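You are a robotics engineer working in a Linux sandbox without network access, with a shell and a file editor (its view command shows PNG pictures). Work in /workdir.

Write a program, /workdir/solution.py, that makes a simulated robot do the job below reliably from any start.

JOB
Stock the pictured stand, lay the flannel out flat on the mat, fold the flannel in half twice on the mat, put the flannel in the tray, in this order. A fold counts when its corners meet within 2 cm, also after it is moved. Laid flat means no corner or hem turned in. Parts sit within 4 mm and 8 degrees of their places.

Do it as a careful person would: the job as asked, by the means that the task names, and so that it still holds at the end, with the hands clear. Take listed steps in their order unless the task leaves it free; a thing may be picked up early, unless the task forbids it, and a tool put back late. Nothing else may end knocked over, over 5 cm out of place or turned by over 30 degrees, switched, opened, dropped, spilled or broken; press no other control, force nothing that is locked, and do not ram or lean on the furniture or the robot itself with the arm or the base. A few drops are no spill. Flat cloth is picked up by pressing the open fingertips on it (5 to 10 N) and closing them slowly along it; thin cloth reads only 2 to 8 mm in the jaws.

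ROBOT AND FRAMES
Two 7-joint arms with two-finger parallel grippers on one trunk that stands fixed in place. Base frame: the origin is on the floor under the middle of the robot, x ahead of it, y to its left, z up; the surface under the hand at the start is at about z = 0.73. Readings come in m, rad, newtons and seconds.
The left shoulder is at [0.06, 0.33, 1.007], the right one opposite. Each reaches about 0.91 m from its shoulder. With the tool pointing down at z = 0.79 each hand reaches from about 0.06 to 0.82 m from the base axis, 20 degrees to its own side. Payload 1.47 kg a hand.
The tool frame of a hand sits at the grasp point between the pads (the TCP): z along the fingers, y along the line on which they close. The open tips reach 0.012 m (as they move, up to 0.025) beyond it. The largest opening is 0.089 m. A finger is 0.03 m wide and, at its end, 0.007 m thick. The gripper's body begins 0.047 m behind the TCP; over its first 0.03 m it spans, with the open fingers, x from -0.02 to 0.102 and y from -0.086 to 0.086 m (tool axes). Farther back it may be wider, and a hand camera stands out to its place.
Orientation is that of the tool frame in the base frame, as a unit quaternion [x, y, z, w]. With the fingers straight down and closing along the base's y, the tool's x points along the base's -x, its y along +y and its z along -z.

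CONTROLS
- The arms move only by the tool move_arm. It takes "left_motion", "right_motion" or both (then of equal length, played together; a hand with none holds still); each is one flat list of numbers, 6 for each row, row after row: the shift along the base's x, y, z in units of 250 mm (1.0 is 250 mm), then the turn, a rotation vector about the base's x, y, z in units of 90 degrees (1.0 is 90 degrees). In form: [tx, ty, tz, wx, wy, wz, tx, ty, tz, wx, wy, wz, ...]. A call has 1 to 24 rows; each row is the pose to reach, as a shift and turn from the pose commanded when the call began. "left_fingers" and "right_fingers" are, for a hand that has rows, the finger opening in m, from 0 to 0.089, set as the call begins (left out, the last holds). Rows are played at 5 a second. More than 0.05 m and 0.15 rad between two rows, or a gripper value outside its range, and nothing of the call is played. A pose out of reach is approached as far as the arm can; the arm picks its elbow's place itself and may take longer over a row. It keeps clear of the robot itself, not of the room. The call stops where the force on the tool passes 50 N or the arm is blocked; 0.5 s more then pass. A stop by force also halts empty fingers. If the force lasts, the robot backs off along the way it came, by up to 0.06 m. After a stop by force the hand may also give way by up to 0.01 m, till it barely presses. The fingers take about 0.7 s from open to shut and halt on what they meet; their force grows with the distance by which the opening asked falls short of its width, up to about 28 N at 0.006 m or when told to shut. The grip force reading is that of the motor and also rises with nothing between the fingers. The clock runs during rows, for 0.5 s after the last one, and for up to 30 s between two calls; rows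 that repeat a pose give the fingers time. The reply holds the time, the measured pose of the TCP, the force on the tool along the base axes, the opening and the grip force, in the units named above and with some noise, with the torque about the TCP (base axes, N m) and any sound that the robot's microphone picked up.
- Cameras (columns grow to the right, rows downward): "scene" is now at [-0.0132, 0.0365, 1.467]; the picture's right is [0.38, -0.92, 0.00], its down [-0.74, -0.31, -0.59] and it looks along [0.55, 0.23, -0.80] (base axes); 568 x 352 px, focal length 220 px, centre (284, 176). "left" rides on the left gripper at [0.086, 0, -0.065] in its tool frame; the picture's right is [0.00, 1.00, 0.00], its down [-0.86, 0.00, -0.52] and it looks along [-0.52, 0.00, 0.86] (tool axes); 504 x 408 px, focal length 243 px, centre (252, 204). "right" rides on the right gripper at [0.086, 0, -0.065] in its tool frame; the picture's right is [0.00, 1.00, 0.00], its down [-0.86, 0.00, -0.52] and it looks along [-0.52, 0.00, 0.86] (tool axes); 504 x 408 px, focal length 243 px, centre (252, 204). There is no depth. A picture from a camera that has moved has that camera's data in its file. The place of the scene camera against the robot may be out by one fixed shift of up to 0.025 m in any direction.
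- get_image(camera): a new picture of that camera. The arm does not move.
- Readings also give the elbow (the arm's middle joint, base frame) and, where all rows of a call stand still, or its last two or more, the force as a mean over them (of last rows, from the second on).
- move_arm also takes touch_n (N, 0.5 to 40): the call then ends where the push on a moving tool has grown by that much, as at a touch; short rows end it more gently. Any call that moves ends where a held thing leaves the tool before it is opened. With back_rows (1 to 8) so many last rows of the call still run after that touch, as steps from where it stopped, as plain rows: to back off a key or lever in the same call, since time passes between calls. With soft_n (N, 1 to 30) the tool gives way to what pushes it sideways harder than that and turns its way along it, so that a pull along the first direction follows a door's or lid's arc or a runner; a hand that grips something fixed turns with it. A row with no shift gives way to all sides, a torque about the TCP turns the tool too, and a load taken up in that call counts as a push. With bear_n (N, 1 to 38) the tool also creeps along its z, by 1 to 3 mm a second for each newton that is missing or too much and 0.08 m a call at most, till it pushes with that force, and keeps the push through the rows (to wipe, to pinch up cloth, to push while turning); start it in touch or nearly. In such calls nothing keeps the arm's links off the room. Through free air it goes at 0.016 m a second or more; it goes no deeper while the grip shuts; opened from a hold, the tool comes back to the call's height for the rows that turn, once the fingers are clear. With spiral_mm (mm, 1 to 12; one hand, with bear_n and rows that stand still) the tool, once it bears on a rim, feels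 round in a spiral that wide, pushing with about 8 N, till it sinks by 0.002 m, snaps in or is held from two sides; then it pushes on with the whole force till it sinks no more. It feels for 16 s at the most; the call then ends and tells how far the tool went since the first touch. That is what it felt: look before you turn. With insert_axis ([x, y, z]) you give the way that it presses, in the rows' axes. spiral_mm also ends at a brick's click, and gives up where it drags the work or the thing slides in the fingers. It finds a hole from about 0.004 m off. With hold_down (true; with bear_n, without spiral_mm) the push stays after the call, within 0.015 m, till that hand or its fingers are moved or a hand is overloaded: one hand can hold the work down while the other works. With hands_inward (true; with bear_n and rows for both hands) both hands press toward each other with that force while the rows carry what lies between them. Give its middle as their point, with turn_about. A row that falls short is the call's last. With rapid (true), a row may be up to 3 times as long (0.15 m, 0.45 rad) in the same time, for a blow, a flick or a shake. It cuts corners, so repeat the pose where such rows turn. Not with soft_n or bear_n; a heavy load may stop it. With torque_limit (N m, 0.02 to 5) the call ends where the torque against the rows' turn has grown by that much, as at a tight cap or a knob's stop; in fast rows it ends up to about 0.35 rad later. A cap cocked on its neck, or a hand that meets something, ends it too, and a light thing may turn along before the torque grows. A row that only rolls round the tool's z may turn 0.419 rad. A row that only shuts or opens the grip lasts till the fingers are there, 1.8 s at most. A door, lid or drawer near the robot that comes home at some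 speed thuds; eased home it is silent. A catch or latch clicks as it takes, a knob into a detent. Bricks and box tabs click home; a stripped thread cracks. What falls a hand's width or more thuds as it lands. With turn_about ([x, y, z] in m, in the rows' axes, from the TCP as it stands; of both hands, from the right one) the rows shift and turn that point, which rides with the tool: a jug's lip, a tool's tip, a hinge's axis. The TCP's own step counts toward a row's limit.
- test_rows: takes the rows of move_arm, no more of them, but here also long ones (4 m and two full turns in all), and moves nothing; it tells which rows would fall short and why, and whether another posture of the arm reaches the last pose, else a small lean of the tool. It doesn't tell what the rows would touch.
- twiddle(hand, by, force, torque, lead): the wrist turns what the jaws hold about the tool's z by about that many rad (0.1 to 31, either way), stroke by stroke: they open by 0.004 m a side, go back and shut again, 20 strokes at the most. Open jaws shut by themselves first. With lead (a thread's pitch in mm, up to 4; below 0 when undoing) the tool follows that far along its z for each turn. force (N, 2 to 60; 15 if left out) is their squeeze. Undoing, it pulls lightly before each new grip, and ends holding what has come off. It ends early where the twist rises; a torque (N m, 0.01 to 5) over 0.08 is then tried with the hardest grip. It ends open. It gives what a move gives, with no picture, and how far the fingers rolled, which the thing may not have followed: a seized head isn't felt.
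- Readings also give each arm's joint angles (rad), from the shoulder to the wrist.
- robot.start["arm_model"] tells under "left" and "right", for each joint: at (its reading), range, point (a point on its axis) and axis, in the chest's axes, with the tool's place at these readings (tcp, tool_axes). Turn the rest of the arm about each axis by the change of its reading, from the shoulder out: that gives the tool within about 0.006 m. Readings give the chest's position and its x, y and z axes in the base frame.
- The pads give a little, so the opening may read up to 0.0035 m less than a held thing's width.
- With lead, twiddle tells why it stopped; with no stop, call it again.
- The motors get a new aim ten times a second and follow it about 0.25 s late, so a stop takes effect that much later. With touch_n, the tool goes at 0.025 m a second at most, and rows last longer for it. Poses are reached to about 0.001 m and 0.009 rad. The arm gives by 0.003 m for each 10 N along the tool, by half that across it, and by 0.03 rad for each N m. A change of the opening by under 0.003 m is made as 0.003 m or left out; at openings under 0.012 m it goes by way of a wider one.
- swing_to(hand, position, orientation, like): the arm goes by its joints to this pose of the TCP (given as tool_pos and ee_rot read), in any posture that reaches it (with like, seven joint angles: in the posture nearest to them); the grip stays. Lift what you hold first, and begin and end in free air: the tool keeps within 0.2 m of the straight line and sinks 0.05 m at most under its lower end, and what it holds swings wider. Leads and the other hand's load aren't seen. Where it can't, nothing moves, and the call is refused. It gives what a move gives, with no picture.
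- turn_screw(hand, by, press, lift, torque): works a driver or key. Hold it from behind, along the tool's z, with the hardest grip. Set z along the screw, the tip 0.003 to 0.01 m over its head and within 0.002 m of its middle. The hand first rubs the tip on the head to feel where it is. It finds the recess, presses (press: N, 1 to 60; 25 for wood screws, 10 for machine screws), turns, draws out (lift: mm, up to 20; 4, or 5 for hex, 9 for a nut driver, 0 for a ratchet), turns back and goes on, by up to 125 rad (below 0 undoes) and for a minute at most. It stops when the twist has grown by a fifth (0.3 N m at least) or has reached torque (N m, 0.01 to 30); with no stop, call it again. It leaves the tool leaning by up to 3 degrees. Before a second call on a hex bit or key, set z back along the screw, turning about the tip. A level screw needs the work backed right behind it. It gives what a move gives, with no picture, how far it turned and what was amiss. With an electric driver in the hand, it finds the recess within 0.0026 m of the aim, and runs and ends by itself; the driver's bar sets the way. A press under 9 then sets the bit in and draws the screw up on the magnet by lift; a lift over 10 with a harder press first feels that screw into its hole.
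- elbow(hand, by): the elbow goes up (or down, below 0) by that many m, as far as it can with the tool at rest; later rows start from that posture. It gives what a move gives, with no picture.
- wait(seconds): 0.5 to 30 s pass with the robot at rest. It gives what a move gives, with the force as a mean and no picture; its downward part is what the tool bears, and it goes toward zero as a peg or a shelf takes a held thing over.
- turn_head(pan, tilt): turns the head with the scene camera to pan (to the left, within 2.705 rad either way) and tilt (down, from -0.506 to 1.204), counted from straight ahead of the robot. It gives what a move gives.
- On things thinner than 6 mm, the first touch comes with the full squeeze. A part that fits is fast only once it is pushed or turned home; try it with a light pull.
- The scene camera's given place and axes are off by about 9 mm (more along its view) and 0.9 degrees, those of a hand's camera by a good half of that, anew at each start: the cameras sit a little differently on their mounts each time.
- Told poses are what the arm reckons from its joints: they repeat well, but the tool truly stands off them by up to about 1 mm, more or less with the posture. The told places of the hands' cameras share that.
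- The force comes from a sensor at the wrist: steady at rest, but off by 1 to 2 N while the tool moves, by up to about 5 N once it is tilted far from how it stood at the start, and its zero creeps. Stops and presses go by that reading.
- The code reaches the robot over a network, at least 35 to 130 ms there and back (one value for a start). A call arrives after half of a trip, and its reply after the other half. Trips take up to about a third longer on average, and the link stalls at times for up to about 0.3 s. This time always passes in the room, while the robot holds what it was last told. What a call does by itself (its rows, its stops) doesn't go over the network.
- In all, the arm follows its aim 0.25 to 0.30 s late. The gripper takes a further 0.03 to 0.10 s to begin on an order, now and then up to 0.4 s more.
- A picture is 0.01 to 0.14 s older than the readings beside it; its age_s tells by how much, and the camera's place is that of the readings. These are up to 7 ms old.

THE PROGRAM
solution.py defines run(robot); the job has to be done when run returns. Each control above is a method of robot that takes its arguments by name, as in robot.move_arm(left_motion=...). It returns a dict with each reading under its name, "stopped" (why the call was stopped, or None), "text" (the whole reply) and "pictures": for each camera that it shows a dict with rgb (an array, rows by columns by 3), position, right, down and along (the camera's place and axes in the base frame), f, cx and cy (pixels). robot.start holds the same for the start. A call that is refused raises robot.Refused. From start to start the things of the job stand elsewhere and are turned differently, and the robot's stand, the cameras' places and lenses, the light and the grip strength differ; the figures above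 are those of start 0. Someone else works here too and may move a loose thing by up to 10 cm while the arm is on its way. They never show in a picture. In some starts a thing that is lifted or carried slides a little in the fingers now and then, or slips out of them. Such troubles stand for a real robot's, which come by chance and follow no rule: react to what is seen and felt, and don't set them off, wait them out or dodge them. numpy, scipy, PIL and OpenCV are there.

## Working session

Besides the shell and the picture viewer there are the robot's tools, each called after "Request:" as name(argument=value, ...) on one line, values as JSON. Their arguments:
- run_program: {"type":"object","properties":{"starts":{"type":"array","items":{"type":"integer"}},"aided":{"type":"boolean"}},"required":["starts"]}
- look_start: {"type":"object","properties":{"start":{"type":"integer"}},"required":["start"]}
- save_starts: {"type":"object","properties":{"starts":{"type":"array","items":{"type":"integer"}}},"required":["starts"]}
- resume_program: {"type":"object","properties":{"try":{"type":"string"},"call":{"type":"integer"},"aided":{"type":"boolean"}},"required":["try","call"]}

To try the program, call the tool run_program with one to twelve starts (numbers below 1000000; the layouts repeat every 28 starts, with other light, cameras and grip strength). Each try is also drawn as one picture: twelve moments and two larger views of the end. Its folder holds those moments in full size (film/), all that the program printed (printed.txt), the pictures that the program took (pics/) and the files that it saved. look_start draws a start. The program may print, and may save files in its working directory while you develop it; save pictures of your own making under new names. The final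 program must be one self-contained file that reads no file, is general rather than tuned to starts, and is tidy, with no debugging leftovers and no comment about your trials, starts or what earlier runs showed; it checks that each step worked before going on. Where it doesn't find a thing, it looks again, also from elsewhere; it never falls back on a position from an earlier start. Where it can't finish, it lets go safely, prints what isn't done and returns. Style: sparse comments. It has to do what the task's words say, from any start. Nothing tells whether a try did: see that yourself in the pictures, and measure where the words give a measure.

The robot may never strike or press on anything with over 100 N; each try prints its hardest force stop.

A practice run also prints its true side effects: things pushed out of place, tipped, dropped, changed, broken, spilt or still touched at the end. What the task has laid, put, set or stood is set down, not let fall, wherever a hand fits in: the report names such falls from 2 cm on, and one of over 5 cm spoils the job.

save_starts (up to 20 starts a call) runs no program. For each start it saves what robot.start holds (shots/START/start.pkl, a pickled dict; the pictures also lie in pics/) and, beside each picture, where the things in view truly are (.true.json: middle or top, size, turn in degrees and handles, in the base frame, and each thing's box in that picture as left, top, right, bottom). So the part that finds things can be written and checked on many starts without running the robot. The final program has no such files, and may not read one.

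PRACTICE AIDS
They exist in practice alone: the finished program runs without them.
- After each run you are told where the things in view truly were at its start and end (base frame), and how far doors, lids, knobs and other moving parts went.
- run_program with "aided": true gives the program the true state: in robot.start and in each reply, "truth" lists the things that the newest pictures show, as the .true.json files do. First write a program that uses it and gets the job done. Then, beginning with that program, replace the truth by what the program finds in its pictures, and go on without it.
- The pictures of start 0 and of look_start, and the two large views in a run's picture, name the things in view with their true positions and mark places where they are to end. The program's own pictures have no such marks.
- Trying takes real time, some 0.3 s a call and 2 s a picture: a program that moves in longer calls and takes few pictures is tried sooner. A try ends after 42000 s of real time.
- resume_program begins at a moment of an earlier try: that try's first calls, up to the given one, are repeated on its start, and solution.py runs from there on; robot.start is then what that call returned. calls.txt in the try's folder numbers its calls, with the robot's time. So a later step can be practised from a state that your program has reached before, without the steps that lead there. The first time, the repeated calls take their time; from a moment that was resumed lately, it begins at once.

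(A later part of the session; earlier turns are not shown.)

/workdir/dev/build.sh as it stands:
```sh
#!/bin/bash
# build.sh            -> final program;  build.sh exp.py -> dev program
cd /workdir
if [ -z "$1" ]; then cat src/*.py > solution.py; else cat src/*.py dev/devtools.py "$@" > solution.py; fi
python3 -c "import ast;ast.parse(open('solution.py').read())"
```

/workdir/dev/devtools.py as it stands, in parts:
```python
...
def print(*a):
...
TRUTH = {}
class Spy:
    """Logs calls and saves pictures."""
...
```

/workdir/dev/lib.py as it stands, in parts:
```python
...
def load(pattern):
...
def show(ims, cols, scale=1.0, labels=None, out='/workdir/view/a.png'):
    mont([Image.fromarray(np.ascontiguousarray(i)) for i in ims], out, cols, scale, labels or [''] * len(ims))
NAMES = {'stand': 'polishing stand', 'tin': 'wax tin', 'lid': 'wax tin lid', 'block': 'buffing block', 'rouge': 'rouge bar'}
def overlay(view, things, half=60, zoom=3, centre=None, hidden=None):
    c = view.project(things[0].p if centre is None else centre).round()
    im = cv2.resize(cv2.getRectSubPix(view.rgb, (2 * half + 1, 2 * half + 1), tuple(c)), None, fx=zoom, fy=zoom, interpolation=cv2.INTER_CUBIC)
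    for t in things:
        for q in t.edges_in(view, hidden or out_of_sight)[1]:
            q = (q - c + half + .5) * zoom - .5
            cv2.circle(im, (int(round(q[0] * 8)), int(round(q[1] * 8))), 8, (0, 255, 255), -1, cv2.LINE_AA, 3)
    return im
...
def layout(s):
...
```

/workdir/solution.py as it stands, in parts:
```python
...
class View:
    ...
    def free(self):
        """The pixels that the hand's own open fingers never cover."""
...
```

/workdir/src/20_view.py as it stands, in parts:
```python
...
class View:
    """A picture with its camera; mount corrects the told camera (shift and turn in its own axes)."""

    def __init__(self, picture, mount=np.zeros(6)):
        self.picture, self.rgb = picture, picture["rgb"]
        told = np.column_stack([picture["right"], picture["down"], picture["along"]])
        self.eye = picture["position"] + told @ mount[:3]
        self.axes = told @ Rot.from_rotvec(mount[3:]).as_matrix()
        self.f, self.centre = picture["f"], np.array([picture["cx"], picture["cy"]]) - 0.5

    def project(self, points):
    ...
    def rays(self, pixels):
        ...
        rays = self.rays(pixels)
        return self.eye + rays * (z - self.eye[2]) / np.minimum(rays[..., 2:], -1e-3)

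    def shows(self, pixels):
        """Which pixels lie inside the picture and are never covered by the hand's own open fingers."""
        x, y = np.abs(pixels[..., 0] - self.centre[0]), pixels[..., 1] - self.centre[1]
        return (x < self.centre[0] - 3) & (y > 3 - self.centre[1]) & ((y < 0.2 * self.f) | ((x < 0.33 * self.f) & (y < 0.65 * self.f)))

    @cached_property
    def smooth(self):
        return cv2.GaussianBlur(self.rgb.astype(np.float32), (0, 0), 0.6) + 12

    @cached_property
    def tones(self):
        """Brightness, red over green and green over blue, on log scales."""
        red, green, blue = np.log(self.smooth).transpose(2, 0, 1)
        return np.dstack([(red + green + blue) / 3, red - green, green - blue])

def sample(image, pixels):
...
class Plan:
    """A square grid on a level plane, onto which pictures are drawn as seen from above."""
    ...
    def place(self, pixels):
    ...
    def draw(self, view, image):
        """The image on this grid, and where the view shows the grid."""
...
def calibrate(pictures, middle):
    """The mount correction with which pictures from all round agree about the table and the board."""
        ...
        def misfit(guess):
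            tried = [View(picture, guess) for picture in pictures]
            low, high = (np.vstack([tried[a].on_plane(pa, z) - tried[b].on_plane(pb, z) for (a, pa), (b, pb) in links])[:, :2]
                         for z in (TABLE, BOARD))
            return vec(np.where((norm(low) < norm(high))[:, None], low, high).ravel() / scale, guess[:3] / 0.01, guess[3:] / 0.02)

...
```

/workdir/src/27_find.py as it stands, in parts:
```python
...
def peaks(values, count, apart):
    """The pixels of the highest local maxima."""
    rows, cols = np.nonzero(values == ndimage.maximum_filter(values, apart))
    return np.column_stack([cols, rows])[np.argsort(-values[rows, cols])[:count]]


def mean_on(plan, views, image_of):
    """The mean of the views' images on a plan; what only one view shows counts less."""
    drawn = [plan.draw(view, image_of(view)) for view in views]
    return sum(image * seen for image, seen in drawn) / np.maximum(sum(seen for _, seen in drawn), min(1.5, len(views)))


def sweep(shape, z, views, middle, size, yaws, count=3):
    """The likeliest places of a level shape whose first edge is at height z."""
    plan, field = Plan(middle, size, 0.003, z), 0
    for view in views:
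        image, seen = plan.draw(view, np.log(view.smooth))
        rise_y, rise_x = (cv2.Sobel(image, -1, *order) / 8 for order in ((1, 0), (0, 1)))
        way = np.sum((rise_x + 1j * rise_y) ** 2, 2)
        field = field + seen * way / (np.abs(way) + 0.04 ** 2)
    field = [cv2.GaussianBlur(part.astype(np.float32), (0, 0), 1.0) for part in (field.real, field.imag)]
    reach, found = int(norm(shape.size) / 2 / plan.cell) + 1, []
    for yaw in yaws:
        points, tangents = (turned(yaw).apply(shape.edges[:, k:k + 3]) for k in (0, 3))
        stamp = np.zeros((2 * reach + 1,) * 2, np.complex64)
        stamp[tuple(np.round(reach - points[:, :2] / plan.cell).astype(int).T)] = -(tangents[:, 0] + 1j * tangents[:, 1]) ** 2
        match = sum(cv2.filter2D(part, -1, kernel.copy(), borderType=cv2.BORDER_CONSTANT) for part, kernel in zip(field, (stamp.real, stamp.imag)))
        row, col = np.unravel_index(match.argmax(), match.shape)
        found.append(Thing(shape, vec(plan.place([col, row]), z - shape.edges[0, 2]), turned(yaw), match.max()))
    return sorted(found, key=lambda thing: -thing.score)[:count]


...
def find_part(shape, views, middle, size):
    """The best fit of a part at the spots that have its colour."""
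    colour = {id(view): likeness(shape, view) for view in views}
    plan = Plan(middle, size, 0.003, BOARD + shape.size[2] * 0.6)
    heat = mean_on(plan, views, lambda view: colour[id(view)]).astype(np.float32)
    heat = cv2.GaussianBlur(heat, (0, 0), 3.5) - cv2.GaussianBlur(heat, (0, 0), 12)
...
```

View /workdir/view/a.png

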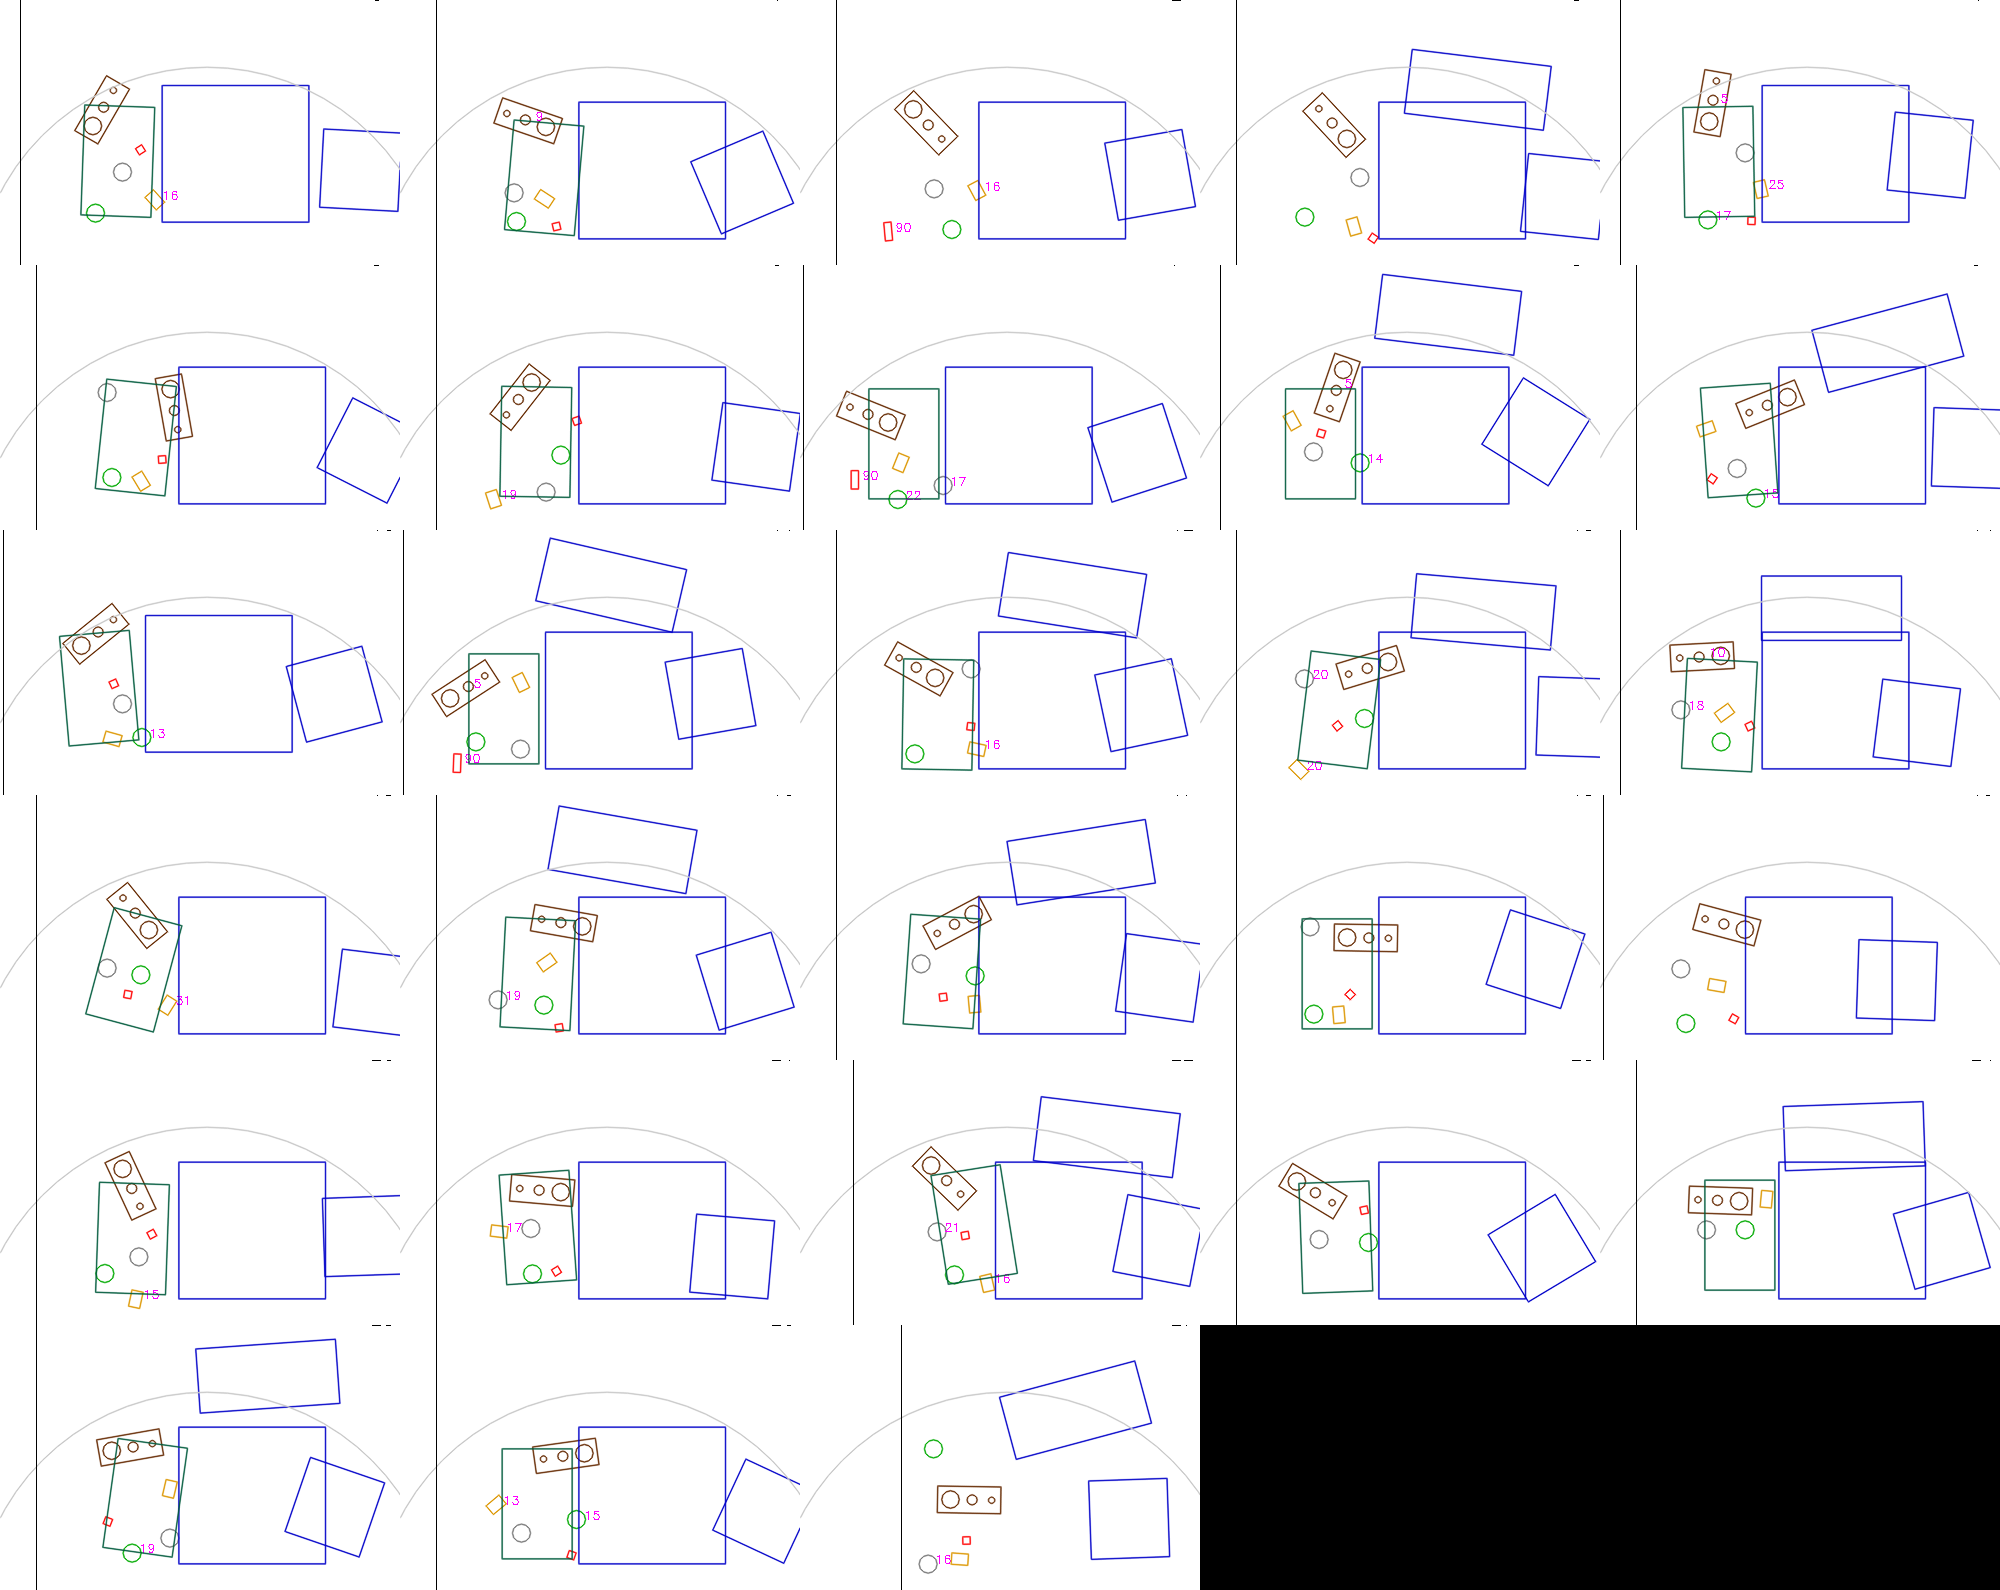

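```bash
cd /workdir && cat > src/10_core.py <<'E'
"""Stocks the polishing stand, then spreads the flannel, folds it twice and lays it in the tray."""
import copy
import itertools
from collections import namedtuple
from functools import cached_property, lru_cache

import cv2
import numpy as np
from scipy import ndimage
from scipy.optimize import least_squares
from scipy.spatial.transform import Rotation as Rot

PI = np.pi
UP = np.array([0.0, 0.0, 1.0])
TABLE = 0.73
BOARD_TOP = TABLE + 0.01
OPEN = 0.089
HANDS = ("left", "right")
SHOULDER = {"left": np.array([0.06, 0.33, 1.007]), "right": np.array([0.06, -0.33, 1.007])}
CAMERA_MOUNT = np.array([0.086, 0.0, -0.065])
CAMERA_AXES = np.array([[0, 1, 0], [-0.855, 0, -0.519], [-0.519, 0, 0.855]]).T
POINTING_DOWN = Rot.from_quat([0, 1, 0, 0])


class Trouble(Exception):
    """A step could not be done."""


def vec(*parts):
    return np.hstack(parts).astype(float)


def norm(v):
    return np.linalg.norm(v, axis=-1)


def unit(v):
    return np.asarray(v, float) / max(np.linalg.norm(v), 1e-9)


def heading(angle):
    return np.array([np.cos(angle), np.sin(angle)])


def angle_of(v):
    return np.arctan2(v[1], v[0])


def left_of(v):
    return np.array([-v[1], v[0]])


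def wrap(angle, about=0.0, period=2 * PI):
    return (angle - about + period / 2) % period - period / 2 + about


def turned(yaw):
    return Rot.from_rotvec(yaw * UP)


def rises(values, low, high):
    return np.clip((values - low) / (high - low), 0, 1)


def grid(*axes):
    return np.array(list(itertools.product(*axes)), float)


# ---------------------------------------------------------------- the hands

def tip_reach(gap):
    """How far the fingertips stand beyond the TCP; they swing on an arc."""
    return float(np.interp(gap, [0, 0.02, 0.035, 0.05, 0.07, OPEN], [0.0255, 0.0257, 0.025, 0.0235, 0.019, 0.012]))


def finger_points(gap, side, reach):
    return np.vstack([grid((-0.015, 0, 0.015), side * (gap / 2 + vec(0, 0.007 + 0.45 * back)), [reach - back])
                      for back in np.linspace(0, reach + 0.047, 7)])


@lru_cache(maxsize=None)
def hand_points(gap, shut_to):
    """Points all over a hand whose fingers close from one opening to another."""
    body = grid(np.linspace(-0.02, 0.02, 3), np.linspace(-0.086, 0.086, 9), (-0.047, -0.077))
    camera = grid(np.linspace(0.04, 0.102, 4), np.linspace(-0.03, 0.03, 4), (-0.047, -0.09))
    wrist = np.array([vec(0.052 * heading(a), -z) for a in np.arange(12) * PI / 6 for z in np.arange(0.09, 0.34, 0.04)])
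    return np.vstack([body, camera, wrist] + [finger_points(gap, side, tip_reach(shut_to)) for side in (-1, 1)])


class Pose:
    """A tool pose: place, yaw (not wrapped) and lean (the level way in which the fingers point, in rad)."""

    def __init__(self, p, yaw, lean=(0.0, 0.0)):
        self.p, self.yaw, self.lean = np.array(p, float), float(yaw), np.array(lean, float)

    @staticmethod
    def of(p, rot, near_yaw):
        z = rot.apply(UP)
        lean = unit(z[:2]) * np.arctan2(norm(z[:2]), -z[2])
        x = (Pose.tilt(lean).inv() * rot).apply([1, 0, 0])
        return Pose(p, wrap(angle_of(-x), near_yaw), lean)

    @staticmethod
    def tilt(lean):
        return Rot.from_rotvec([lean[1], -lean[0], 0.0])

    @staticmethod
    def by_point(place, yaw, lean=(0.0, 0.0), point=(0.0, 0.0, 0.0255)):
        """The pose that brings a point of the tool (the shut fingertips, if none is named) to a place."""
        pose = Pose(place, yaw, lean)
        return pose.moved(-pose.rot.apply(point))

    @cached_property
    def rot(self):
        return Pose.tilt(self.lean) * turned(self.yaw) * POINTING_DOWN

    def point(self, local):
        return self.p + self.rot.apply(local)

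    def moved(self, shift):
        return Pose(self.p + shift, self.yaw, self.lean)

    def at_height(self, z):
        return Pose(vec(self.p[:2], z), self.yaw, self.lean)

    def backed(self, distance):
        return Pose(self.point(-distance * UP), self.yaw, self.lean)

    def toward(self, other, share):
        return Pose(self.p + share * (other.p - self.p), self.yaw + share * (other.yaw - self.yaw),
                    self.lean + share * (other.lean - self.lean))


def azimuth(hand, p):
    return angle_of(np.asarray(p)[:2] - SHOULDER[hand][:2])


def wrist_slack(hand, pose):
    """How far the last joint is from its end stop, in rad; the stop is where the camera faces the shoulder."""
    turn = pose.yaw - azimuth(hand, pose.point([0, 0, -0.25]))
    return min(-0.09 - turn, turn + 6.19)


def reach_slack(hand, pose):
    """How much farther the arm could stretch, in m."""
    axis = pose.rot.apply(UP)
    flange = pose.p - 0.247 * axis - SHOULDER[hand]
    across = flange - axis * (flange @ axis)
    return 0.64 - norm(flange - 0.076 * unit(across))


def within_reach(hand, pose):
    return wrist_slack(hand, pose) > 0.3 and reach_slack(hand, pose) > 0.005


def viewpoint(target, height, yaw, slant=0.0):
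    """The pose whose camera is height above the target and sees it clear of the fingers, slant off the plumb line."""
    ahead = heading(yaw)
    eye = vec(np.asarray(target)[:2] - ahead * height * np.tan(slant), TABLE + height)
    return Pose.by_point(eye, yaw, ahead * (slant - 0.3), CAMERA_MOUNT)


class Rig:
    """The robot, with the poses last commanded and the corrections of the hand cameras' mounts."""

    def __init__(self, robot):
        self.robot, self.now = robot, robot.start
        self.aim = {hand: self.pose(hand) for hand in HANDS}
        self.mount = {hand: np.zeros(6) for hand in HANDS}

    def pose(self, hand):
        p, wrist = np.array(self.now[hand + "_tool_pos"]), self.now[hand + "_joint angles"][6]
        near_yaw = azimuth(hand, p) - PI + (wrist if hand == "left" else -wrist)
        return Pose.of(p, Rot.from_quat(self.now[hand + "_ee_rot"]), near_yaw)

    def force(self, hand):
        return np.array(self.now.get(hand + "_mean force", self.now[hand + "_wrist_force"]))

    def gap(self, hand):
        return self.now[hand + "_finger_gap"]

    def heard(self, sound):
        return sound in self.now["text"].lower()

    def rows(self, hand, poses):
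        start = self.aim[hand]
        back = start.rot.inv()
        return [float(x) for q in poses for x in vec((q.p - start.p) / 0.25, (q.rot * back).as_rotvec() / (PI / 2))]

    def play(self, tracks, fingers=None, **options):
        """Plays a pose a row for each hand. Returns whether all rows ran to their end."""
        count = len(next(iter(tracks.values())))
        for first in range(0, count, 24):
            part = {hand: track[first:first + 24] for hand, track in tracks.items()}
            call = {hand + "_motion": self.rows(hand, poses) for hand, poses in part.items()}
            if fingers is not None and first == 0:
                call.update({hand + "_fingers": float(np.clip(fingers, 0, OPEN)) for hand in part})
            self.now = self.robot.move_arm(**call, **options)
            whole = not self.now["stopped"] and "out of reach" not in self.now["text"]
            for hand, poses in part.items():
                rested = len(poses) > 1 and poses[-1] is poses[-2] and norm(self.force(hand)) < 2.5
                self.aim[hand] = poses[-1] if whole and not options and not rested else self.pose(hand)
            if not whole:
                return False
        return True

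    def tracks(self, routes, step, rest):
        """Cuts routes (waypoints for each hand, None to stay) into rows of at most step metres."""
        tracks = {hand: [self.aim[hand]] for hand in routes}
        for goals in zip(*routes.values()):
            legs = [(track[-1], goal or track[-1]) for track, goal in zip(tracks.values(), goals)]
            size = max(max(norm(b.p - a.p) / step, np.hypot(b.yaw - a.yaw, norm(b.lean - a.lean)) / 0.13) for a, b in legs)
            count = max(1, int(np.ceil(size)))
            for track, (a, b) in zip(tracks.values(), legs):
                track += [a.toward(b, (k + 1) / count) for k in range(count)]
        return {hand: track[1:] + track[-1:] * rest for hand, track in tracks.items()}

    def move(self, routes, step=0.04, fingers=None, rest=0, **options):
        return self.play(self.tracks(routes, step, rest), fingers, **options)

    def go(self, hand, *route, **options):
        return self.move({hand: route}, **options)

    def stay(self, hands, rows=1, fingers=None, **options):
        hands = [hands] if isinstance(hands, str) else hands
        return self.play({hand: [self.aim[hand]] * rows for hand in hands}, fingers, **options)

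    def settle(self, hand, pose, step=0.02):
        """Goes to a pose and works off what the arm misses it by."""
        for _ in range(3):
            if not self.go(hand, pose, step=step, rest=2):
                return False
            there = self.pose(hand)
            if norm(there.p - pose.p) < 0.0004 and (there.rot * pose.rot.inv()).magnitude() < 0.005:
                break
        return True

    def can_play(self, routes):
        """Asks the robot whether the arms could follow these routes."""
        tracks = self.tracks(routes, 0.2, 0)
        count = len(next(iter(tracks.values())))
        picks = np.unique(np.linspace(0, count - 1, min(count, 24)).round().astype(int))
        reply = self.robot.test_rows(**{hand + "_motion": self.rows(hand, [track[k] for k in picks])
                                        for hand, track in tracks.items()})
        return "every row is in reach" in reply["text"]

    def swing(self, hand, pose):
        """Goes to a pose in free air by the joints, ending with the elbow up."""
        sign, bearing = (-1 if hand == "left" else 1), azimuth(hand, pose.p)
        like = [sign * bearing, 0.0, 0.0, 1.8, 0.0, 1.3, -sign * (pose.yaw - bearing + PI)]
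        try:
            self.now = self.robot.swing_to(hand=hand, position=pose.p.tolist(), orientation=pose.rot.as_quat().tolist(),
                                           like=[float(angle) for angle in like])
        except self.robot.Refused:
            return False
        self.aim[hand] = pose
        return self.stay(hand, 2)

    def look(self, hand):
        picture = self.robot.get_image(camera=hand)["pictures"][hand]
        return View(picture, self.mount[hand], self.gap(hand))


E
python3 - <<'E'
s=open('/workdir/src/20_view.py').read()
s=s.replace('''    def __init__(self, picture, mount=np.zeros(6)):
        self.picture, self.rgb = picture, picture["rgb"]''','''    def __init__(self, picture, mount, gap=OPEN):
        self.picture, self.rgb, self.gap = picture, picture["rgb"], gap''')
a=s.index('    def shows(');b=s.index('    @cached_property\n    def smooth')
s=s[:a]+'''    def blank(self, outlines=()):
        """A mask of the picture without its border and without the hulls of these sets of pixels."""
        mask = np.pad(np.ones(np.subtract(self.rgb.shape[:2], 6), np.uint8), 3)
        for pixels in outlines:
            hull = cv2.convexHull(np.clip(pixels, -2000, 2000).round().astype(np.int32))
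            cv2.polylines(cv2.fillConvexPoly(mask, hull, 0), [hull], True, 0, 5)
        return mask

    @cached_property
    def mask(self):
        """The pixels that the hand's own fingers leave free."""
        fingers = [(finger_points(self.gap - 0.003, side, tip_reach(self.gap) + 0.002) - CAMERA_MOUNT) @ CAMERA_AXES for side in (-1, 1)]
        mask = self.blank(self.centre + self.f * local[:, :2] / local[:, 2:] for local in fingers)
        mask[int(self.centre[1] + 0.72 * self.f):] = 0
        return mask

    def masked(self, mask):
        view = copy.copy(self)
        view.mask = mask
        return view

    def without(self, things):
        return self.masked(self.mask & self.blank(self.project(thing.hull()) for thing in things))

    def shows(self, pixels):
        cols, rows = (np.clip(pixels[..., k].round(), 0, self.mask.shape[1 - k] - 1).astype(int) for k in (0, 1))
        return self.mask[rows, cols] > 0

'''+s[b:]
s=s.replace("(TABLE, BOARD))","(TABLE, BOARD_TOP))")
open('/workdir/src/20_view.py','w').write(s)
E
cat > src/25_shape.py <<'E'
# ---------------------------------------------------------------- rigid things

def line(a, b, face, other_face, rounding=0.0, spacing=0.003):
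    """Samples of an edge; each row holds a point, the tangent, the normals of the two faces and the rounding."""
    a, b = np.asarray(a, float), np.asarray(b, float)
    count = max(2, round(norm(b - a) / spacing))
    return np.array([vec(a + (b - a) * (k + 0.5) / count, unit(b - a), face, other_face, rounding) for k in range(count)])


def ring(z, radius, cap, wall=1.0, x=0.0):
    return np.array([vec(vec(x, 0) + radius * heading(a), z, left_of(heading(a)), 0, cap * UP, wall * heading(a), 0, 0)
                     for a in np.arange(0, 2 * PI, 0.003 / radius)])


def frame(z, size, cap, wall=1.0, x=0.0, **options):
    corners = np.array([[1, 1], [-1, 1], [-1, -1], [1, -1]]) * np.asarray(size) / 2 + [x, 0]
    return np.vstack([line(vec(a, z), vec(b, z), cap * UP, vec(wall * left_of(unit(a - b)), 0), **options)
                      for a, b in zip(corners, np.roll(corners, -1, 0))])


def posts(low, high, size, **options):
    return np.vstack([line(vec(corner * size / 2, low), vec(corner * size / 2, high), (corner[0], 0, 0), (0, corner[1], 0), **options)
                      for corner in grid((-1, 1), (-1, 1))])


class Shape:
    """A box, disc or tent with the edges that pictures show of it; berth is the room that a hand leaves it."""

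    def __init__(self, name, form, size, berth, *edges):
        self.name, self.form, self.size, self.berth, self.edges = name, form, np.array(size), berth, np.vstack(edges)


POCKET_X = {"tin": -0.056, "block": 0.009, "rouge": 0.0675}
POCKET_DEPTH = 0.012
STAND = Shape("stand", "box", (0.19, 0.08, 0.022), 0.0015,
              frame(0.011, (0.19, 0.08), 1, spacing=0.005), ring(0.011, 0.0265, 1, 0, POCKET_X["tin"]),
              frame(0.011, (0.0355, 0.0515), 1, 0, POCKET_X["block"]), frame(0.011, (0.0235, 0.0235), 1, 0, POCKET_X["rouge"]))
TIN = Shape("tin", "disc", (0.052, 0.052, 0.032), 0.003, ring(0.016, 0.0245, 1))
LID = Shape("lid", "disc", (0.055, 0.055, 0.011), 0.003, ring(0.0055, 0.0268, 1), ring(-0.0055, 0.0268, -1))
BLOCK = Shape("block", "box", (0.034, 0.05, 0.038), 0.003,
              frame(0.015, (0.024, 0.04), 1, rounding=0.004), posts(-0.01, 0.015, (0.024, 0.04), rounding=0.004),
              frame(-0.019, (0.034, 0.05), -1), posts(-0.019, -0.012, (0.034, 0.05)))
ROUGE = Shape("rouge", "box", (0.022, 0.022, 0.055), 0.003,
              frame(0.0275, (0.022, 0.022), 1), frame(-0.0275, (0.022, 0.022), -1), posts(-0.0275, 0.0275, (0.022, 0.022)))
BOARD = Shape("board", "box", (0.33, 0.21, 0.01), 0.001, frame(0.005, (0.33, 0.21), 1, spacing=0.005))
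MAT = Shape("mat", "box", (0.41, 0.44, 0.0), 0.0, frame(0, (0.41, 0.44), 1, spacing=0.005))
TRAY = Shape("tray", "box", (0.235, 0.235, 0.022), 0.003, frame(0.011, (0.235, 0.235), 1, spacing=0.005))
LEAFLET = Shape("leaflet", "tent", (0.193, 0.42, 0.265), 0.012, frame(-0.1325, (0.193, 0.42), 1))
PARTS = (TIN, LID, BLOCK, ROUGE)


class Thing:
    """A shape with the place of its middle and its turn; score is the share of its edges that the pictures showed."""

    def __init__(self, shape, p, rot, score=0.0):
        self.shape, self.p, self.rot, self.score = shape, np.array(p, float), rot, score

    @property
    def axis(self):
        return self.rot.apply(UP)

    @property
    def tilt(self):
        return np.arccos(np.clip(self.axis[2], -1, 1))

    @property
    def yaw(self):
        return angle_of(self.rot.apply([1, 0, 0]))

    def point(self, local):
        return self.p + self.rot.apply(local)

    def local(self, points):
        return self.rot.apply(points - self.p, inverse=True)

    def inside(self, other):
        """This thing in the frame of a pose or of another thing."""
        return Thing(self.shape, other.rot.apply(self.p - other.p, inverse=True), other.rot.inv() * self.rot, self.score)

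    def carried_by(self, other):
        return Thing(self.shape, other.point(self.p), other.rot * self.rot, self.score)

    def hull(self):
        if self.shape.form == "disc":
            return self.point([vec(heading(a), z) * self.shape.size / 2 for a in np.arange(16) * PI / 8 for z in (-1, 1)])
        return self.point(grid(np.linspace(-1, 1, 9 if self.shape is STAND else 3), (-1, 0, 1), (-1, 1)) * self.shape.size / 2)

    def distance(self, points):
        """How far points are from the surface; below 0 inside."""
        local, half = self.local(points), self.shape.size / 2
        over = np.abs(local) - half
        if self.shape.form == "disc":
            over = np.column_stack([norm(local[:, :2]) - half[0], over[:, 2]])
        elif self.shape.form == "tent":
            over[:, 0] += (local[:, 2] + half[2]) * half[0] / (2 * half[2])
        return norm(np.maximum(over, 0)) + np.minimum(over.max(1), 0)

    def inset(self, places):
        """How far places lie inside the outline of a level box; below 0 outside."""
        places = np.atleast_2d(places)[:, :2]
        return np.min(self.shape.size[:2] / 2 - np.abs(self.local(np.insert(places, 2, self.p[2], 1))[:, :2]), 1)

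    def edges_in(self, view):
        """The points of the edges that a view shows, their pixels and the ways across them in the picture."""
        turn, edges = self.rot.as_matrix().T, self.shape.edges
        sight = turn @ (view.eye - self.p) - edges[:, :3]
        front = np.column_stack([np.sum(sight * edges[:, k:k + 3], 1) > 0 for k in (6, 9)])
        keep = np.where(edges[:, 12] > 0, front[:, 0] != front[:, 1], front.any(1))
        edges, sight = edges[keep], sight[keep]
        out = np.cross(edges[:, 3:6], sight)
        out *= (np.sign(np.sum(out * (edges[:, 6:9] + edges[:, 9:12]), 1)) / (norm(out) + 1e-9))[:, None]
        points = self.p + (edges[:, :3] + edges[:, 12:] * out) @ turn
        pixels = view.project(points)
        along = view.project(points + 1e-4 * edges[:, 3:6] @ turn) - pixels
        keep = view.shows(pixels)
        return points[keep], pixels[keep], (along[:, ::-1] * [1, -1] / (norm(along)[:, None] + 1e-12))[keep]


# ---------------------------------------------------------------- finding them by their edges

LOOSE = np.diag([1e3] * 3 + [10] * 3)
LEVEL = np.diag([1e3, 1e3, 1e10, 1e8, 1e8, 10])


def nearest_edges(view, pixels, across, span):
    """How far off the likeliest edge lies across each pixel, and how clear it is (0 to 1)."""
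    steps = np.arange(-span - 1, span + 1.1, 0.5)
    profile = sample(view.smooth, pixels[:, None] + across[:, None] * steps[:, None])
    slope = norm(profile[:, 2:] - profile[:, :-2]) / profile.mean((1, 2))[:, None]
    clear = slope / (slope + 0.1)
    crests = (slope[:, 1:-1] >= slope[:, 2:]) & (slope[:, 1:-1] >= slope[:, :-2])
    best = np.argmax(crests * clear[:, 1:-1] * np.exp(-0.7 * (steps[2:-2] / span) ** 2), 1)
    rows = np.arange(len(best))
    before, top, after = (slope[rows, best + k] for k in range(3))
    fraction = np.clip((after - before) / (2 * (2 * top - before - after) + 1e-9), -0.5, 0.5)
    return steps[best + 2] + 0.5 * fraction, crests[rows, best] * clear[rows, best + 1]


def fit(thing, views, spans=(6, 5, 4, 3, 2, 2, 1.5), trust=LOOSE):
    """Moves a thing till its edges lie on those of the pictures; trust (6 x 6) holds it to where it starts."""
    first = thing
    for span in spans:
        rows, misses, weights = [], [], []
        for view in views:
            points, pixels, across = thing.edges_in(view)
            if len(points) < 5:
                continue
            miss, clear = nearest_edges(view, pixels, across, span)
            pull = np.column_stack([across * view.f, np.sum(across * (view.centre - pixels), 1)]) @ view.axes.T
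            pull /= ((points - view.eye) @ view.axes[:, 2])[:, None]
            rows.append(np.hstack([pull, np.cross(points - thing.p, pull)]))
            misses.append(miss)
            weights.append(clear)
        if not rows:
            return Thing(thing.shape, thing.p, thing.rot)
        rows, misses, weights = np.vstack(rows), np.hstack(misses), np.hstack(weights)
        strayed, step = vec(thing.p - first.p, (thing.rot * first.rot.inv()).as_rotvec()), np.zeros(6)
        for _ in range(3):
            weighted = rows.T * weights ** 2 / (1 + ((misses - rows @ step) / (0.35 * span)) ** 2)
            step = np.linalg.solve(weighted @ rows + trust, weighted @ misses - trust @ strayed)
        score = np.sum(rises(weights, 0.15, 0.5) * np.exp(-0.6 * (misses - rows @ step) ** 2)) / (len(weights) + 6)
        thing = Thing(thing.shape, thing.p + step[:3], Rot.from_rotvec(step[3:]) * thing.rot, score)
    return thing


def best_of(things):
    return max(things, key=lambda thing: thing.score)


def peaks(values, count, apart):
    """The pixels of the highest local maxima."""
    rows, cols = np.nonzero(values == ndimage.maximum_filter(values, apart))
    return np.column_stack([cols, rows])[np.argsort(-values[rows, cols])[:count]]


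def mean_on(plan, views, images):
    """The mean of the views' images on a plan; what only one view shows counts less."""
    drawn = [plan.draw(view, image) for view, image in zip(views, images)]
    shown = np.maximum(sum(seen for _, seen in drawn), min(1.5, len(views)))
    return (sum(image * seen for image, seen in drawn) / shown).astype(np.float32)


def edge_field(plan, views):
    """Edges on a plan as complex numbers: the size is how clear they are, the angle twice their normal's."""
    field = 0
    for view in views:
        image, seen = plan.draw(view, np.log(view.smooth))
        rise_y, rise_x = (cv2.Sobel(image, -1, *order) / 8 for order in ((1, 0), (0, 1)))
        way = np.sum((rise_x + 1j * rise_y) ** 2, 2)
        field = field + ndimage.binary_erosion(seen) * way / (np.abs(way) + 0.04 ** 2)
    return ndimage.gaussian_filter(field, 1.0).astype(np.complex64)


def sweep(shape, z, views, middle, size, yaws, count):
    """The likeliest places of a level shape whose first edge is at height z."""
    plan = Plan(middle, size, 0.003, z)
    field, reach, found = edge_field(plan, views), int(norm(shape.size) / 2 / plan.cell) + 1, []
    for yaw in yaws:
        points, tangents = (turned(yaw).apply(shape.edges[:, k:k + 3]) for k in (0, 3))
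        stamp = np.zeros((2 * reach + 1,) * 2, np.complex64)
        stamp[tuple(np.round(reach - points[:, :2] / plan.cell).astype(int).T)] = -(tangents[:, 0] + 1j * tangents[:, 1]) ** 2
        match = sum(cv2.filter2D(part(field).copy(), -1, part(stamp).copy(), borderType=cv2.BORDER_CONSTANT) for part in (np.real, np.imag))
        row, col = np.unravel_index(match.argmax(), match.shape)
        found.append(Thing(shape, vec(plan.place([col, row]), z - shape.edges[0, 2]), turned(yaw), match.max()))
    return sorted(found, key=lambda thing: -thing.score)[:count]


def find_level(shape, views, middle, yaws):
    guesses = sweep(shape, TABLE + shape.size[2], views, middle, 0.8, yaws, 3)
    return best_of(fit(guess, views, (4, 3, 2, 2), LEVEL) for guess in guesses)


def find_stand(views, middle, size):
    tried = []
    for view in views:
        for guess in sweep(STAND, BOARD_TOP + 0.02, [view], middle, size, np.arange(0, 2 * PI, PI / 30), 2):
            guess = fit(guess, [view], (6, 4, 3, 2), np.diag([1e3, 1e3, 1e6, 1e4, 100, 10]))
            tried.append(fit(guess, views))
    return best_of(tried)


def likeness(shape, view):
    """How much each pixel has the colour of a part or of the leaflet's paper (0 to 1)."""
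    bright, red, green = view.tones.transpose(2, 0, 1)
    if shape is LID:
        return rises(-red, 0.1, 0.35)
    if shape is ROUGE:
        return rises(red - 0.5 * green, 0.35, 0.55) * rises(green, -0.2, -0.05)
    light = rises(bright - np.median(bright), 0.1, 0.55)
    if shape is BLOCK:
        return light * rises(green, 0.18, 0.33) * rises(-red, -0.45, -0.33)
    return light * rises(-green, -0.38, -0.26) * rises(green, -0.15, -0.05) * rises(-np.abs(red - 0.1), -0.3, -0.18)


def attitudes(shape):
    """Ways in which a part may rest: level, propped on an edge or fallen over."""
    leans = [Rot.identity()] + [Rot.from_rotvec(0.38 * vec(heading(a), 0)) for a in np.arange(5) * 0.4 * PI]
    if shape.form == "disc":
        return leans
    if shape is ROUGE:
        return [turned(a) for a in np.arange(3) * PI / 6] + [turned(a) * Rot.from_rotvec([0, PI / 2, 0]) for a in np.arange(8) * PI / 8]
    return [lean * turned(a) for lean in leans for a in np.arange(6) * PI / 6]


def middle_of(views, colours, spot, radius):
    """Where the sight lines to the middles of a patch of colour meet."""
    for _ in range(4):
        normal, pulled = 0.02 * np.outer(UP, UP) + 1e-6 * np.eye(3), 0.02 * spot[2] * UP + 1e-6 * spot
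        for view, colour in zip(views, colours):
            offsets = grid(*[np.linspace(-1, 1, 21)] * 2)
            pixels = view.project(spot) + offsets * view.f * radius / norm(spot - view.eye)
            weights = sample(colour, pixels[None])[0] * view.shows(pixels) * (norm(offsets) < 1) + 1e-6
            ray = unit(view.rays(weights @ pixels / weights.sum()))
            across = (np.eye(3) - np.outer(ray, ray)) * min(1, weights.mean() / 0.1)
            normal, pulled = normal + across, pulled + across @ view.eye
        spot = np.linalg.solve(normal, pulled)
    return spot


def find_part(shape, views, middle, size):
    """The best fit of a part at the spots that have its colour."""
    colours = [likeness(shape, view) for view in views]
    plan = Plan(middle, size, 0.003, BOARD_TOP + shape.size[2] * 0.5)
    heat = mean_on(plan, views, colours)
    heat = cv2.GaussianBlur(heat, (0, 0), 3.5) - cv2.GaussianBlur(heat, (0, 0), 12)
    face, tried = vec(0, 0, 0.014 if shape is TIN else 0), []
    for pixel in peaks(heat, 4, 15):
        if tried and heat[pixel[1], pixel[0]] < 0.4 * heat.max():
            break
        spot = middle_of(views, colours, vec(plan.place(pixel), plan.z), 0.036)
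        near = sorted((view for view in views if view.shows(view.project(spot))), key=lambda view: norm(view.eye - spot))[:3]
        guess = best_of(fit(Thing(shape, spot - rot.apply(face), rot), near, (6, 5, 4, 3, 2)) for rot in attitudes(shape))
        guess = fit(guess, near, (3, 2, 2, 1.5))
        inside = guess.point(face + grid((-0.007, 0.007), (-0.007, 0.007), (0,)))
        coloured = [sample(colour, view.project(inside)[None]).mean() for view, colour in zip(views, colours) if view in near]
        guess.score *= rises(np.mean(coloured or [0]), -0.2, 0.4) * (abs(guess.hull()[:, 2].min() - TABLE - 0.008) < 0.03)
        tried.append(guess)
    return best_of(tried)


def find_leaflet(views):
    """The leaflet, from the foot of its bright front."""
    plan = Plan((0.62, 0.2), 1.0, 0.005)
    paper, found = mean_on(plan, views, [likeness(LEAFLET, view) for view in views]), []
    offsets = -plan.cell * grid(np.arange(-55, 56), np.arange(-55, 56))
    for yaw in np.arange(-0.6, 0.6, 0.03):
        ahead, aside = offsets @ heading(yaw), np.abs(offsets @ left_of(heading(yaw)))
        front = (ahead > 0) & (ahead < 0.03) & (aside < 0.21)
        stamp = np.where(front, 1.0, -0.7 * ((np.abs(ahead) < 0.03) & (aside < 0.25))).reshape(111, 111)
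        match = cv2.filter2D(paper, -1, (stamp / front.sum()).astype(np.float32), borderType=cv2.BORDER_CONSTANT)
        row, col = np.unravel_index(match.argmax(), match.shape)
        middle = plan.place([col, row]) + heading(yaw) * LEAFLET.size[0] / 2
        found.append(Thing(LEAFLET, vec(middle, TABLE + LEAFLET.size[2] / 2), turned(yaw), match.max()))
    return best_of(found)


def find_wall(views, board):
    """The y of the wall at the table's left end."""
    plan = Plan((0.5, board.hull()[:, 1].max() + 0.3), 0.56, 0.003)
    return plan.place([np.argmax(-edge_field(plan, views).real.sum(0)), 0])[1]


E
rm src/27_find.py
cat > src/28_bench.py <<'E'
# ---------------------------------------------------------------- the work bench

class Bench:
    """What is known to stand on the table, and moves that keep clear of it."""

    def __init__(self, rig):
        self.rig, self.things, self.wall = rig, {}, np.inf

    def __getitem__(self, shape):
        return self.things[shape]

    def note(self, thing):
        self.things[thing.shape] = thing
        return thing

    def room(self, points, skip=(), floor=TABLE + 0.001):
        """How far points keep from all things but those skipped, beyond the berth that each needs."""
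        rooms = [thing.distance(points).min() - shape.berth for shape, thing in self.things.items() if shape not in skip and shape is not MAT]
        return min(rooms + [points[:, 2].min() - floor, self.wall - 0.02 - points[:, 1].max()])

    def hand_room(self, pose, gap=OPEN, shut_to=None, **options):
        return self.room(pose.point(hand_points(round(gap, 3), round(gap if shut_to is None else shut_to, 3))), **options)

    def support(self, place):
        return BOARD_TOP if self[BOARD].inset(place)[0] > 0 else TABLE

    def route(self, hand, goal, load=None):
        """The lowest clear way up, over and down to a goal; load is a held thing in the tool's frame."""
        start, gap, skip = self.rig.aim[hand], self.rig.gap(hand), [load.shape] if load else []
        points = np.vstack([hand_points(round(gap, 2), 0)] + ([load.hull()] if load else []))
        middle = start.toward(goal, 0.5)
        inner = Pose(vec(0.38, np.clip(middle.p[1], -0.1, 0.55), 0), middle.yaw)
        for via in ([], [inner]):
            for z in np.arange(TABLE + 0.04, TABLE + 0.3, 0.01):
                way = [pose.at_height(max(z, pose.p[2])) for pose in [start] + via + [goal]]
                steps = [a.toward(b, share) for a, b in zip(way, way[1:]) for share in np.linspace(0, 1, 9)]
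                clear = 0.008 if load else 0.03
                if all(self.room(pose.point(points), skip) > min(clear, 0.2 * (z - TABLE) if load else clear) for pose in steps):
                    return way + [goal]
        return [start.at_height(max(start.p[2], TABLE + 0.2)), goal.at_height(max(goal.p[2], TABLE + 0.2)), goal]

    def travel(self, hand, goal, load=None, fingers=None):
        """Takes a hand to a goal; where the arm's posture is in the way, it swings into a new one up in the air."""
        rig, route = self.rig, self.route(hand, goal, load)
        if not rig.can_play({hand: route}):
            here = rig.aim[hand]
            above = [pose.at_height(max(pose.p[2], TABLE + 0.18)) for pose in (here, goal)]
            inner = Pose(vec(0.4, np.clip(goal.p[1], -0.1, 0.55), TABLE + 0.2), goal.yaw)
            rig.go(hand, above[0])
            if not rig.swing(hand, inner) or not rig.can_play({hand: self.route(hand, goal, load)}):
                return False
            route = self.route(hand, goal, load)
        return rig.go(hand, *route, step=0.03 if load else 0.045, fingers=fingers, rest=2)

    def view_of(self, hand, target, height, yaw, slant):
        """A picture of a spot, from the wanted side or the nearest one that is free and in reach."""
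        for turn, more in sorted(grid(np.arange(-3, 3.1, 0.3), (0, 0.2, 0.4)), key=lambda pair: abs(pair[0]) + 2 * pair[1]):
            pose = viewpoint(target, height, yaw + turn, slant + more)
            if within_reach(hand, pose) and self.hand_room(pose) > 0.015 and self.travel(hand, pose, fingers=OPEN):
                break
        return self.rig.look(hand)

    def survey(self):
        """Looks round with both hands, calibrates their cameras and finds everything."""
        rig, pictures = self.rig, {hand: [] for hand in HANDS}
        tours = {"left": [((0.56, 0.56), -0.3, 0.25), ((0.36, 0.58), -0.3, 0.1), ((0.46, 0.6), -1.6, 0.15),
                          ((0.39, 0.58), -3.0, 0.2), ((0.46, 0.6), -4.4, 0.3)],
                 "right": [((0.58, 0.14), 0.15, 0.5), ((0.42, -0.04), -0.3, 0.2), ((0.42, -0.1), -1.6, 0.1),
                           ((0.36, -0.05), -3.0, 0.2), ((0.44, 0.16), -4.4, 0.45)]}
        rig.move({hand: [rig.aim[hand].at_height(max(rig.aim[hand].p[2], TABLE + 0.28))] for hand in HANDS}, fingers=OPEN)
        for stops in zip(*tours.values()):
            rig.move({hand: [viewpoint(target, 0.37, yaw, slant)] for hand, (target, yaw, slant) in zip(tours, stops)}, rest=2)
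            for hand in HANDS:
                pictures[hand].append(rig.look(hand).picture)
        rig.move({"left": [Pose((0.4, 0.56, 1.0), -3.0)], "right": [Pose((0.3, -0.22, 1.0), -3.0)]})
        views = {}
        for hand, middle in (("left", (0.45, 0.5)), ("right", (0.45, 0.0))):
            rig.mount[hand] = calibrate(pictures[hand], middle)
            views[hand] = [View(picture, rig.mount[hand]) for picture in pictures[hand]]
        both = views["left"] + views["right"]
        self.note(find_level(BOARD, views["left"], (0.45, 0.55), np.arange(-0.5, 0.5, 0.03)))
        self.note(find_level(MAT, both, (0.47, 0.2), np.arange(-0.1, 0.11, 0.02)))
        self.note(find_level(TRAY, views["right"], (0.45, -0.08), np.arange(0, PI / 2, 0.04)))
        self.note(find_leaflet(both))
        self.wall = find_wall(views["left"], self[BOARD])
        self.note(find_stand(views["left"], self[BOARD].p + [0.04, 0, 0], 0.66))
        for shape in PARTS:
            self.note(find_part(shape, views["left"], self[BOARD].p, 0.62))


E
cat > dev/exp_s2.py <<'E'

def errors(bench):
    out = []
    for shape, t in bench.things.items():
        T = TRUTH.get(NAMES.get(shape.name, shape.name))
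        if T: out.append('%s %.0fmm t%.0f s%.2f' % (shape.name, 1000 * norm(t.p - T.get('centre', T.get('top'))), np.degrees(t.tilt) - T.get('tilt', 0), t.score))
    return ' | '.join(out)
def run(robot):
    rig = Rig(Spy(robot)); bench = Bench(rig)
    bench.survey()
    print(errors(bench), 'wall', bench.wall - bench[MAT].p[1])
    for shape in (STAND,) + PARTS:
        c = np.array(TRUTH[NAMES[shape.name]]['centre'])
        yaw = rig.aim['left'].yaw
        for y in (yaw, yaw + (1.2 if yaw < -2.4 else -1.2)):
            bench.view_of('left', c, 0.24 if shape is STAND else 0.2, y, 0.4)
E
cat >> dev/devtools.py <<'E'
NAMES = {'stand': 'polishing stand', 'tin': 'wax tin', 'lid': 'wax tin lid', 'block': 'buffing block', 'rouge': 'rouge bar', 'board': 'polishing board'}
E
sed -i "s/hidden=None)/)/; s/t.edges_in(view, hidden or out_of_sight)/t.edges_in(view)/; s/'rouge': 'rouge bar'}/'rouge': 'rouge bar', 'board': 'polishing board'}/" dev/lib.py
cat > /tmp/t.py <<'E'
exec(open('/workdir/dev/lib.py').read())
tours = {"left": [((0.56, 0.56), -0.3, 0.25), ((0.36, 0.58), -0.3, 0.1), ((0.46, 0.6), -1.6, 0.15),
                          ((0.39, 0.58), -3.0, 0.2), ((0.46, 0.6), -4.4, 0.3)],
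                 "right": [((0.58, 0.14), 0.15, 0.5), ((0.42, -0.04), -0.3, 0.2), ((0.42, -0.1), -1.6, 0.1),
                           ((0.36, -0.05), -3.0, 0.2), ((0.44, 0.16), -4.4, 0.45)]}
for h,t in tours.items():
    for a,y,s in t:
        p=viewpoint(a,.37,y,s);print(h,p.p,round(wrist_slack(h,p),2),round(reach_slack(h,p),3))
M=pickle.load(open('/tmp/mounts2.pkl','rb'));ims=[]
for s in (1,7,27):
    P=load('runs/008_start%d/p*_left_*.pkl' % s);V=[View(p,M[s]) for p in P];R=[View(p,np.zeros(6)) for p in load('runs/008_start%d/p*_right_*.pkl' % s)]
    b=find_level(BOARD,V[:4],(.45,.55),np.arange(-.5,.5,.03));l=find_leaflet(V[:5]+R)
    print(b.p,find_wall(V[:4],b),l.p,l.yaw,l.score,layout(s).get('leaflet'),find_part(BLOCK,V[:4],b.p,.62).p)
    ims.append(V[0].rgb//(2-V[0].mask[...,None]))
show(ims,3)
E
python3 /tmp/t.py; dev/build.sh dev/exp_s2.py
```

```text
left [0.5487 0.5635 1.0308] 0.64 0.092
left [0.3927 0.5699 1.0192] 0.74 0.189
left [0.4594 0.5806 1.0229] 2.0 0.186
left [0.386  0.5794 1.0267] 2.51 0.233
left [0.4687 0.5729 1.035 ] 1.25 0.155
right [0.4762 0.1243 1.0534] 0.64 0.065
right [ 0.4239 -0.0412  1.0267] 0.84 0.155
right [ 0.419  -0.1342  1.0192] 1.9 0.243
right [ 0.356  -0.0506  1.0267] 2.4 0.235
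right [0.4658 0.0801 1.0486] 1.06 0.08
[0.424  0.5201 0.735 ] 0.7964792066252677 [0.8244 0.2651 0.8625] 0.21000000000000074 0.86524606 None [0.3656 0.5179 0.7586]
[0.4238 0.6393 0.735 ] 0.8928132905615258 [0.7863 0.4042 0.8625] -0.0599999999999995 0.84596986 None [0.3678 0.6483 0.7587]
[0.4187 0.523  0.735 ] 0.7984186332033081 [0.708  0.1207 0.8625] 0.27000000000000074 0.7879937 {'name': 'leaflet', 'centre': [0.706, 0.125, 0.863], 'size': [0.42, 0.193, 0.265], 'yaw': -75.0, 'tilt': 0, 'foot_top_z': [0.73, 0.995], 'box': [0, 328, 165, 408]} [0.2548 0.4725 0.7595]
```

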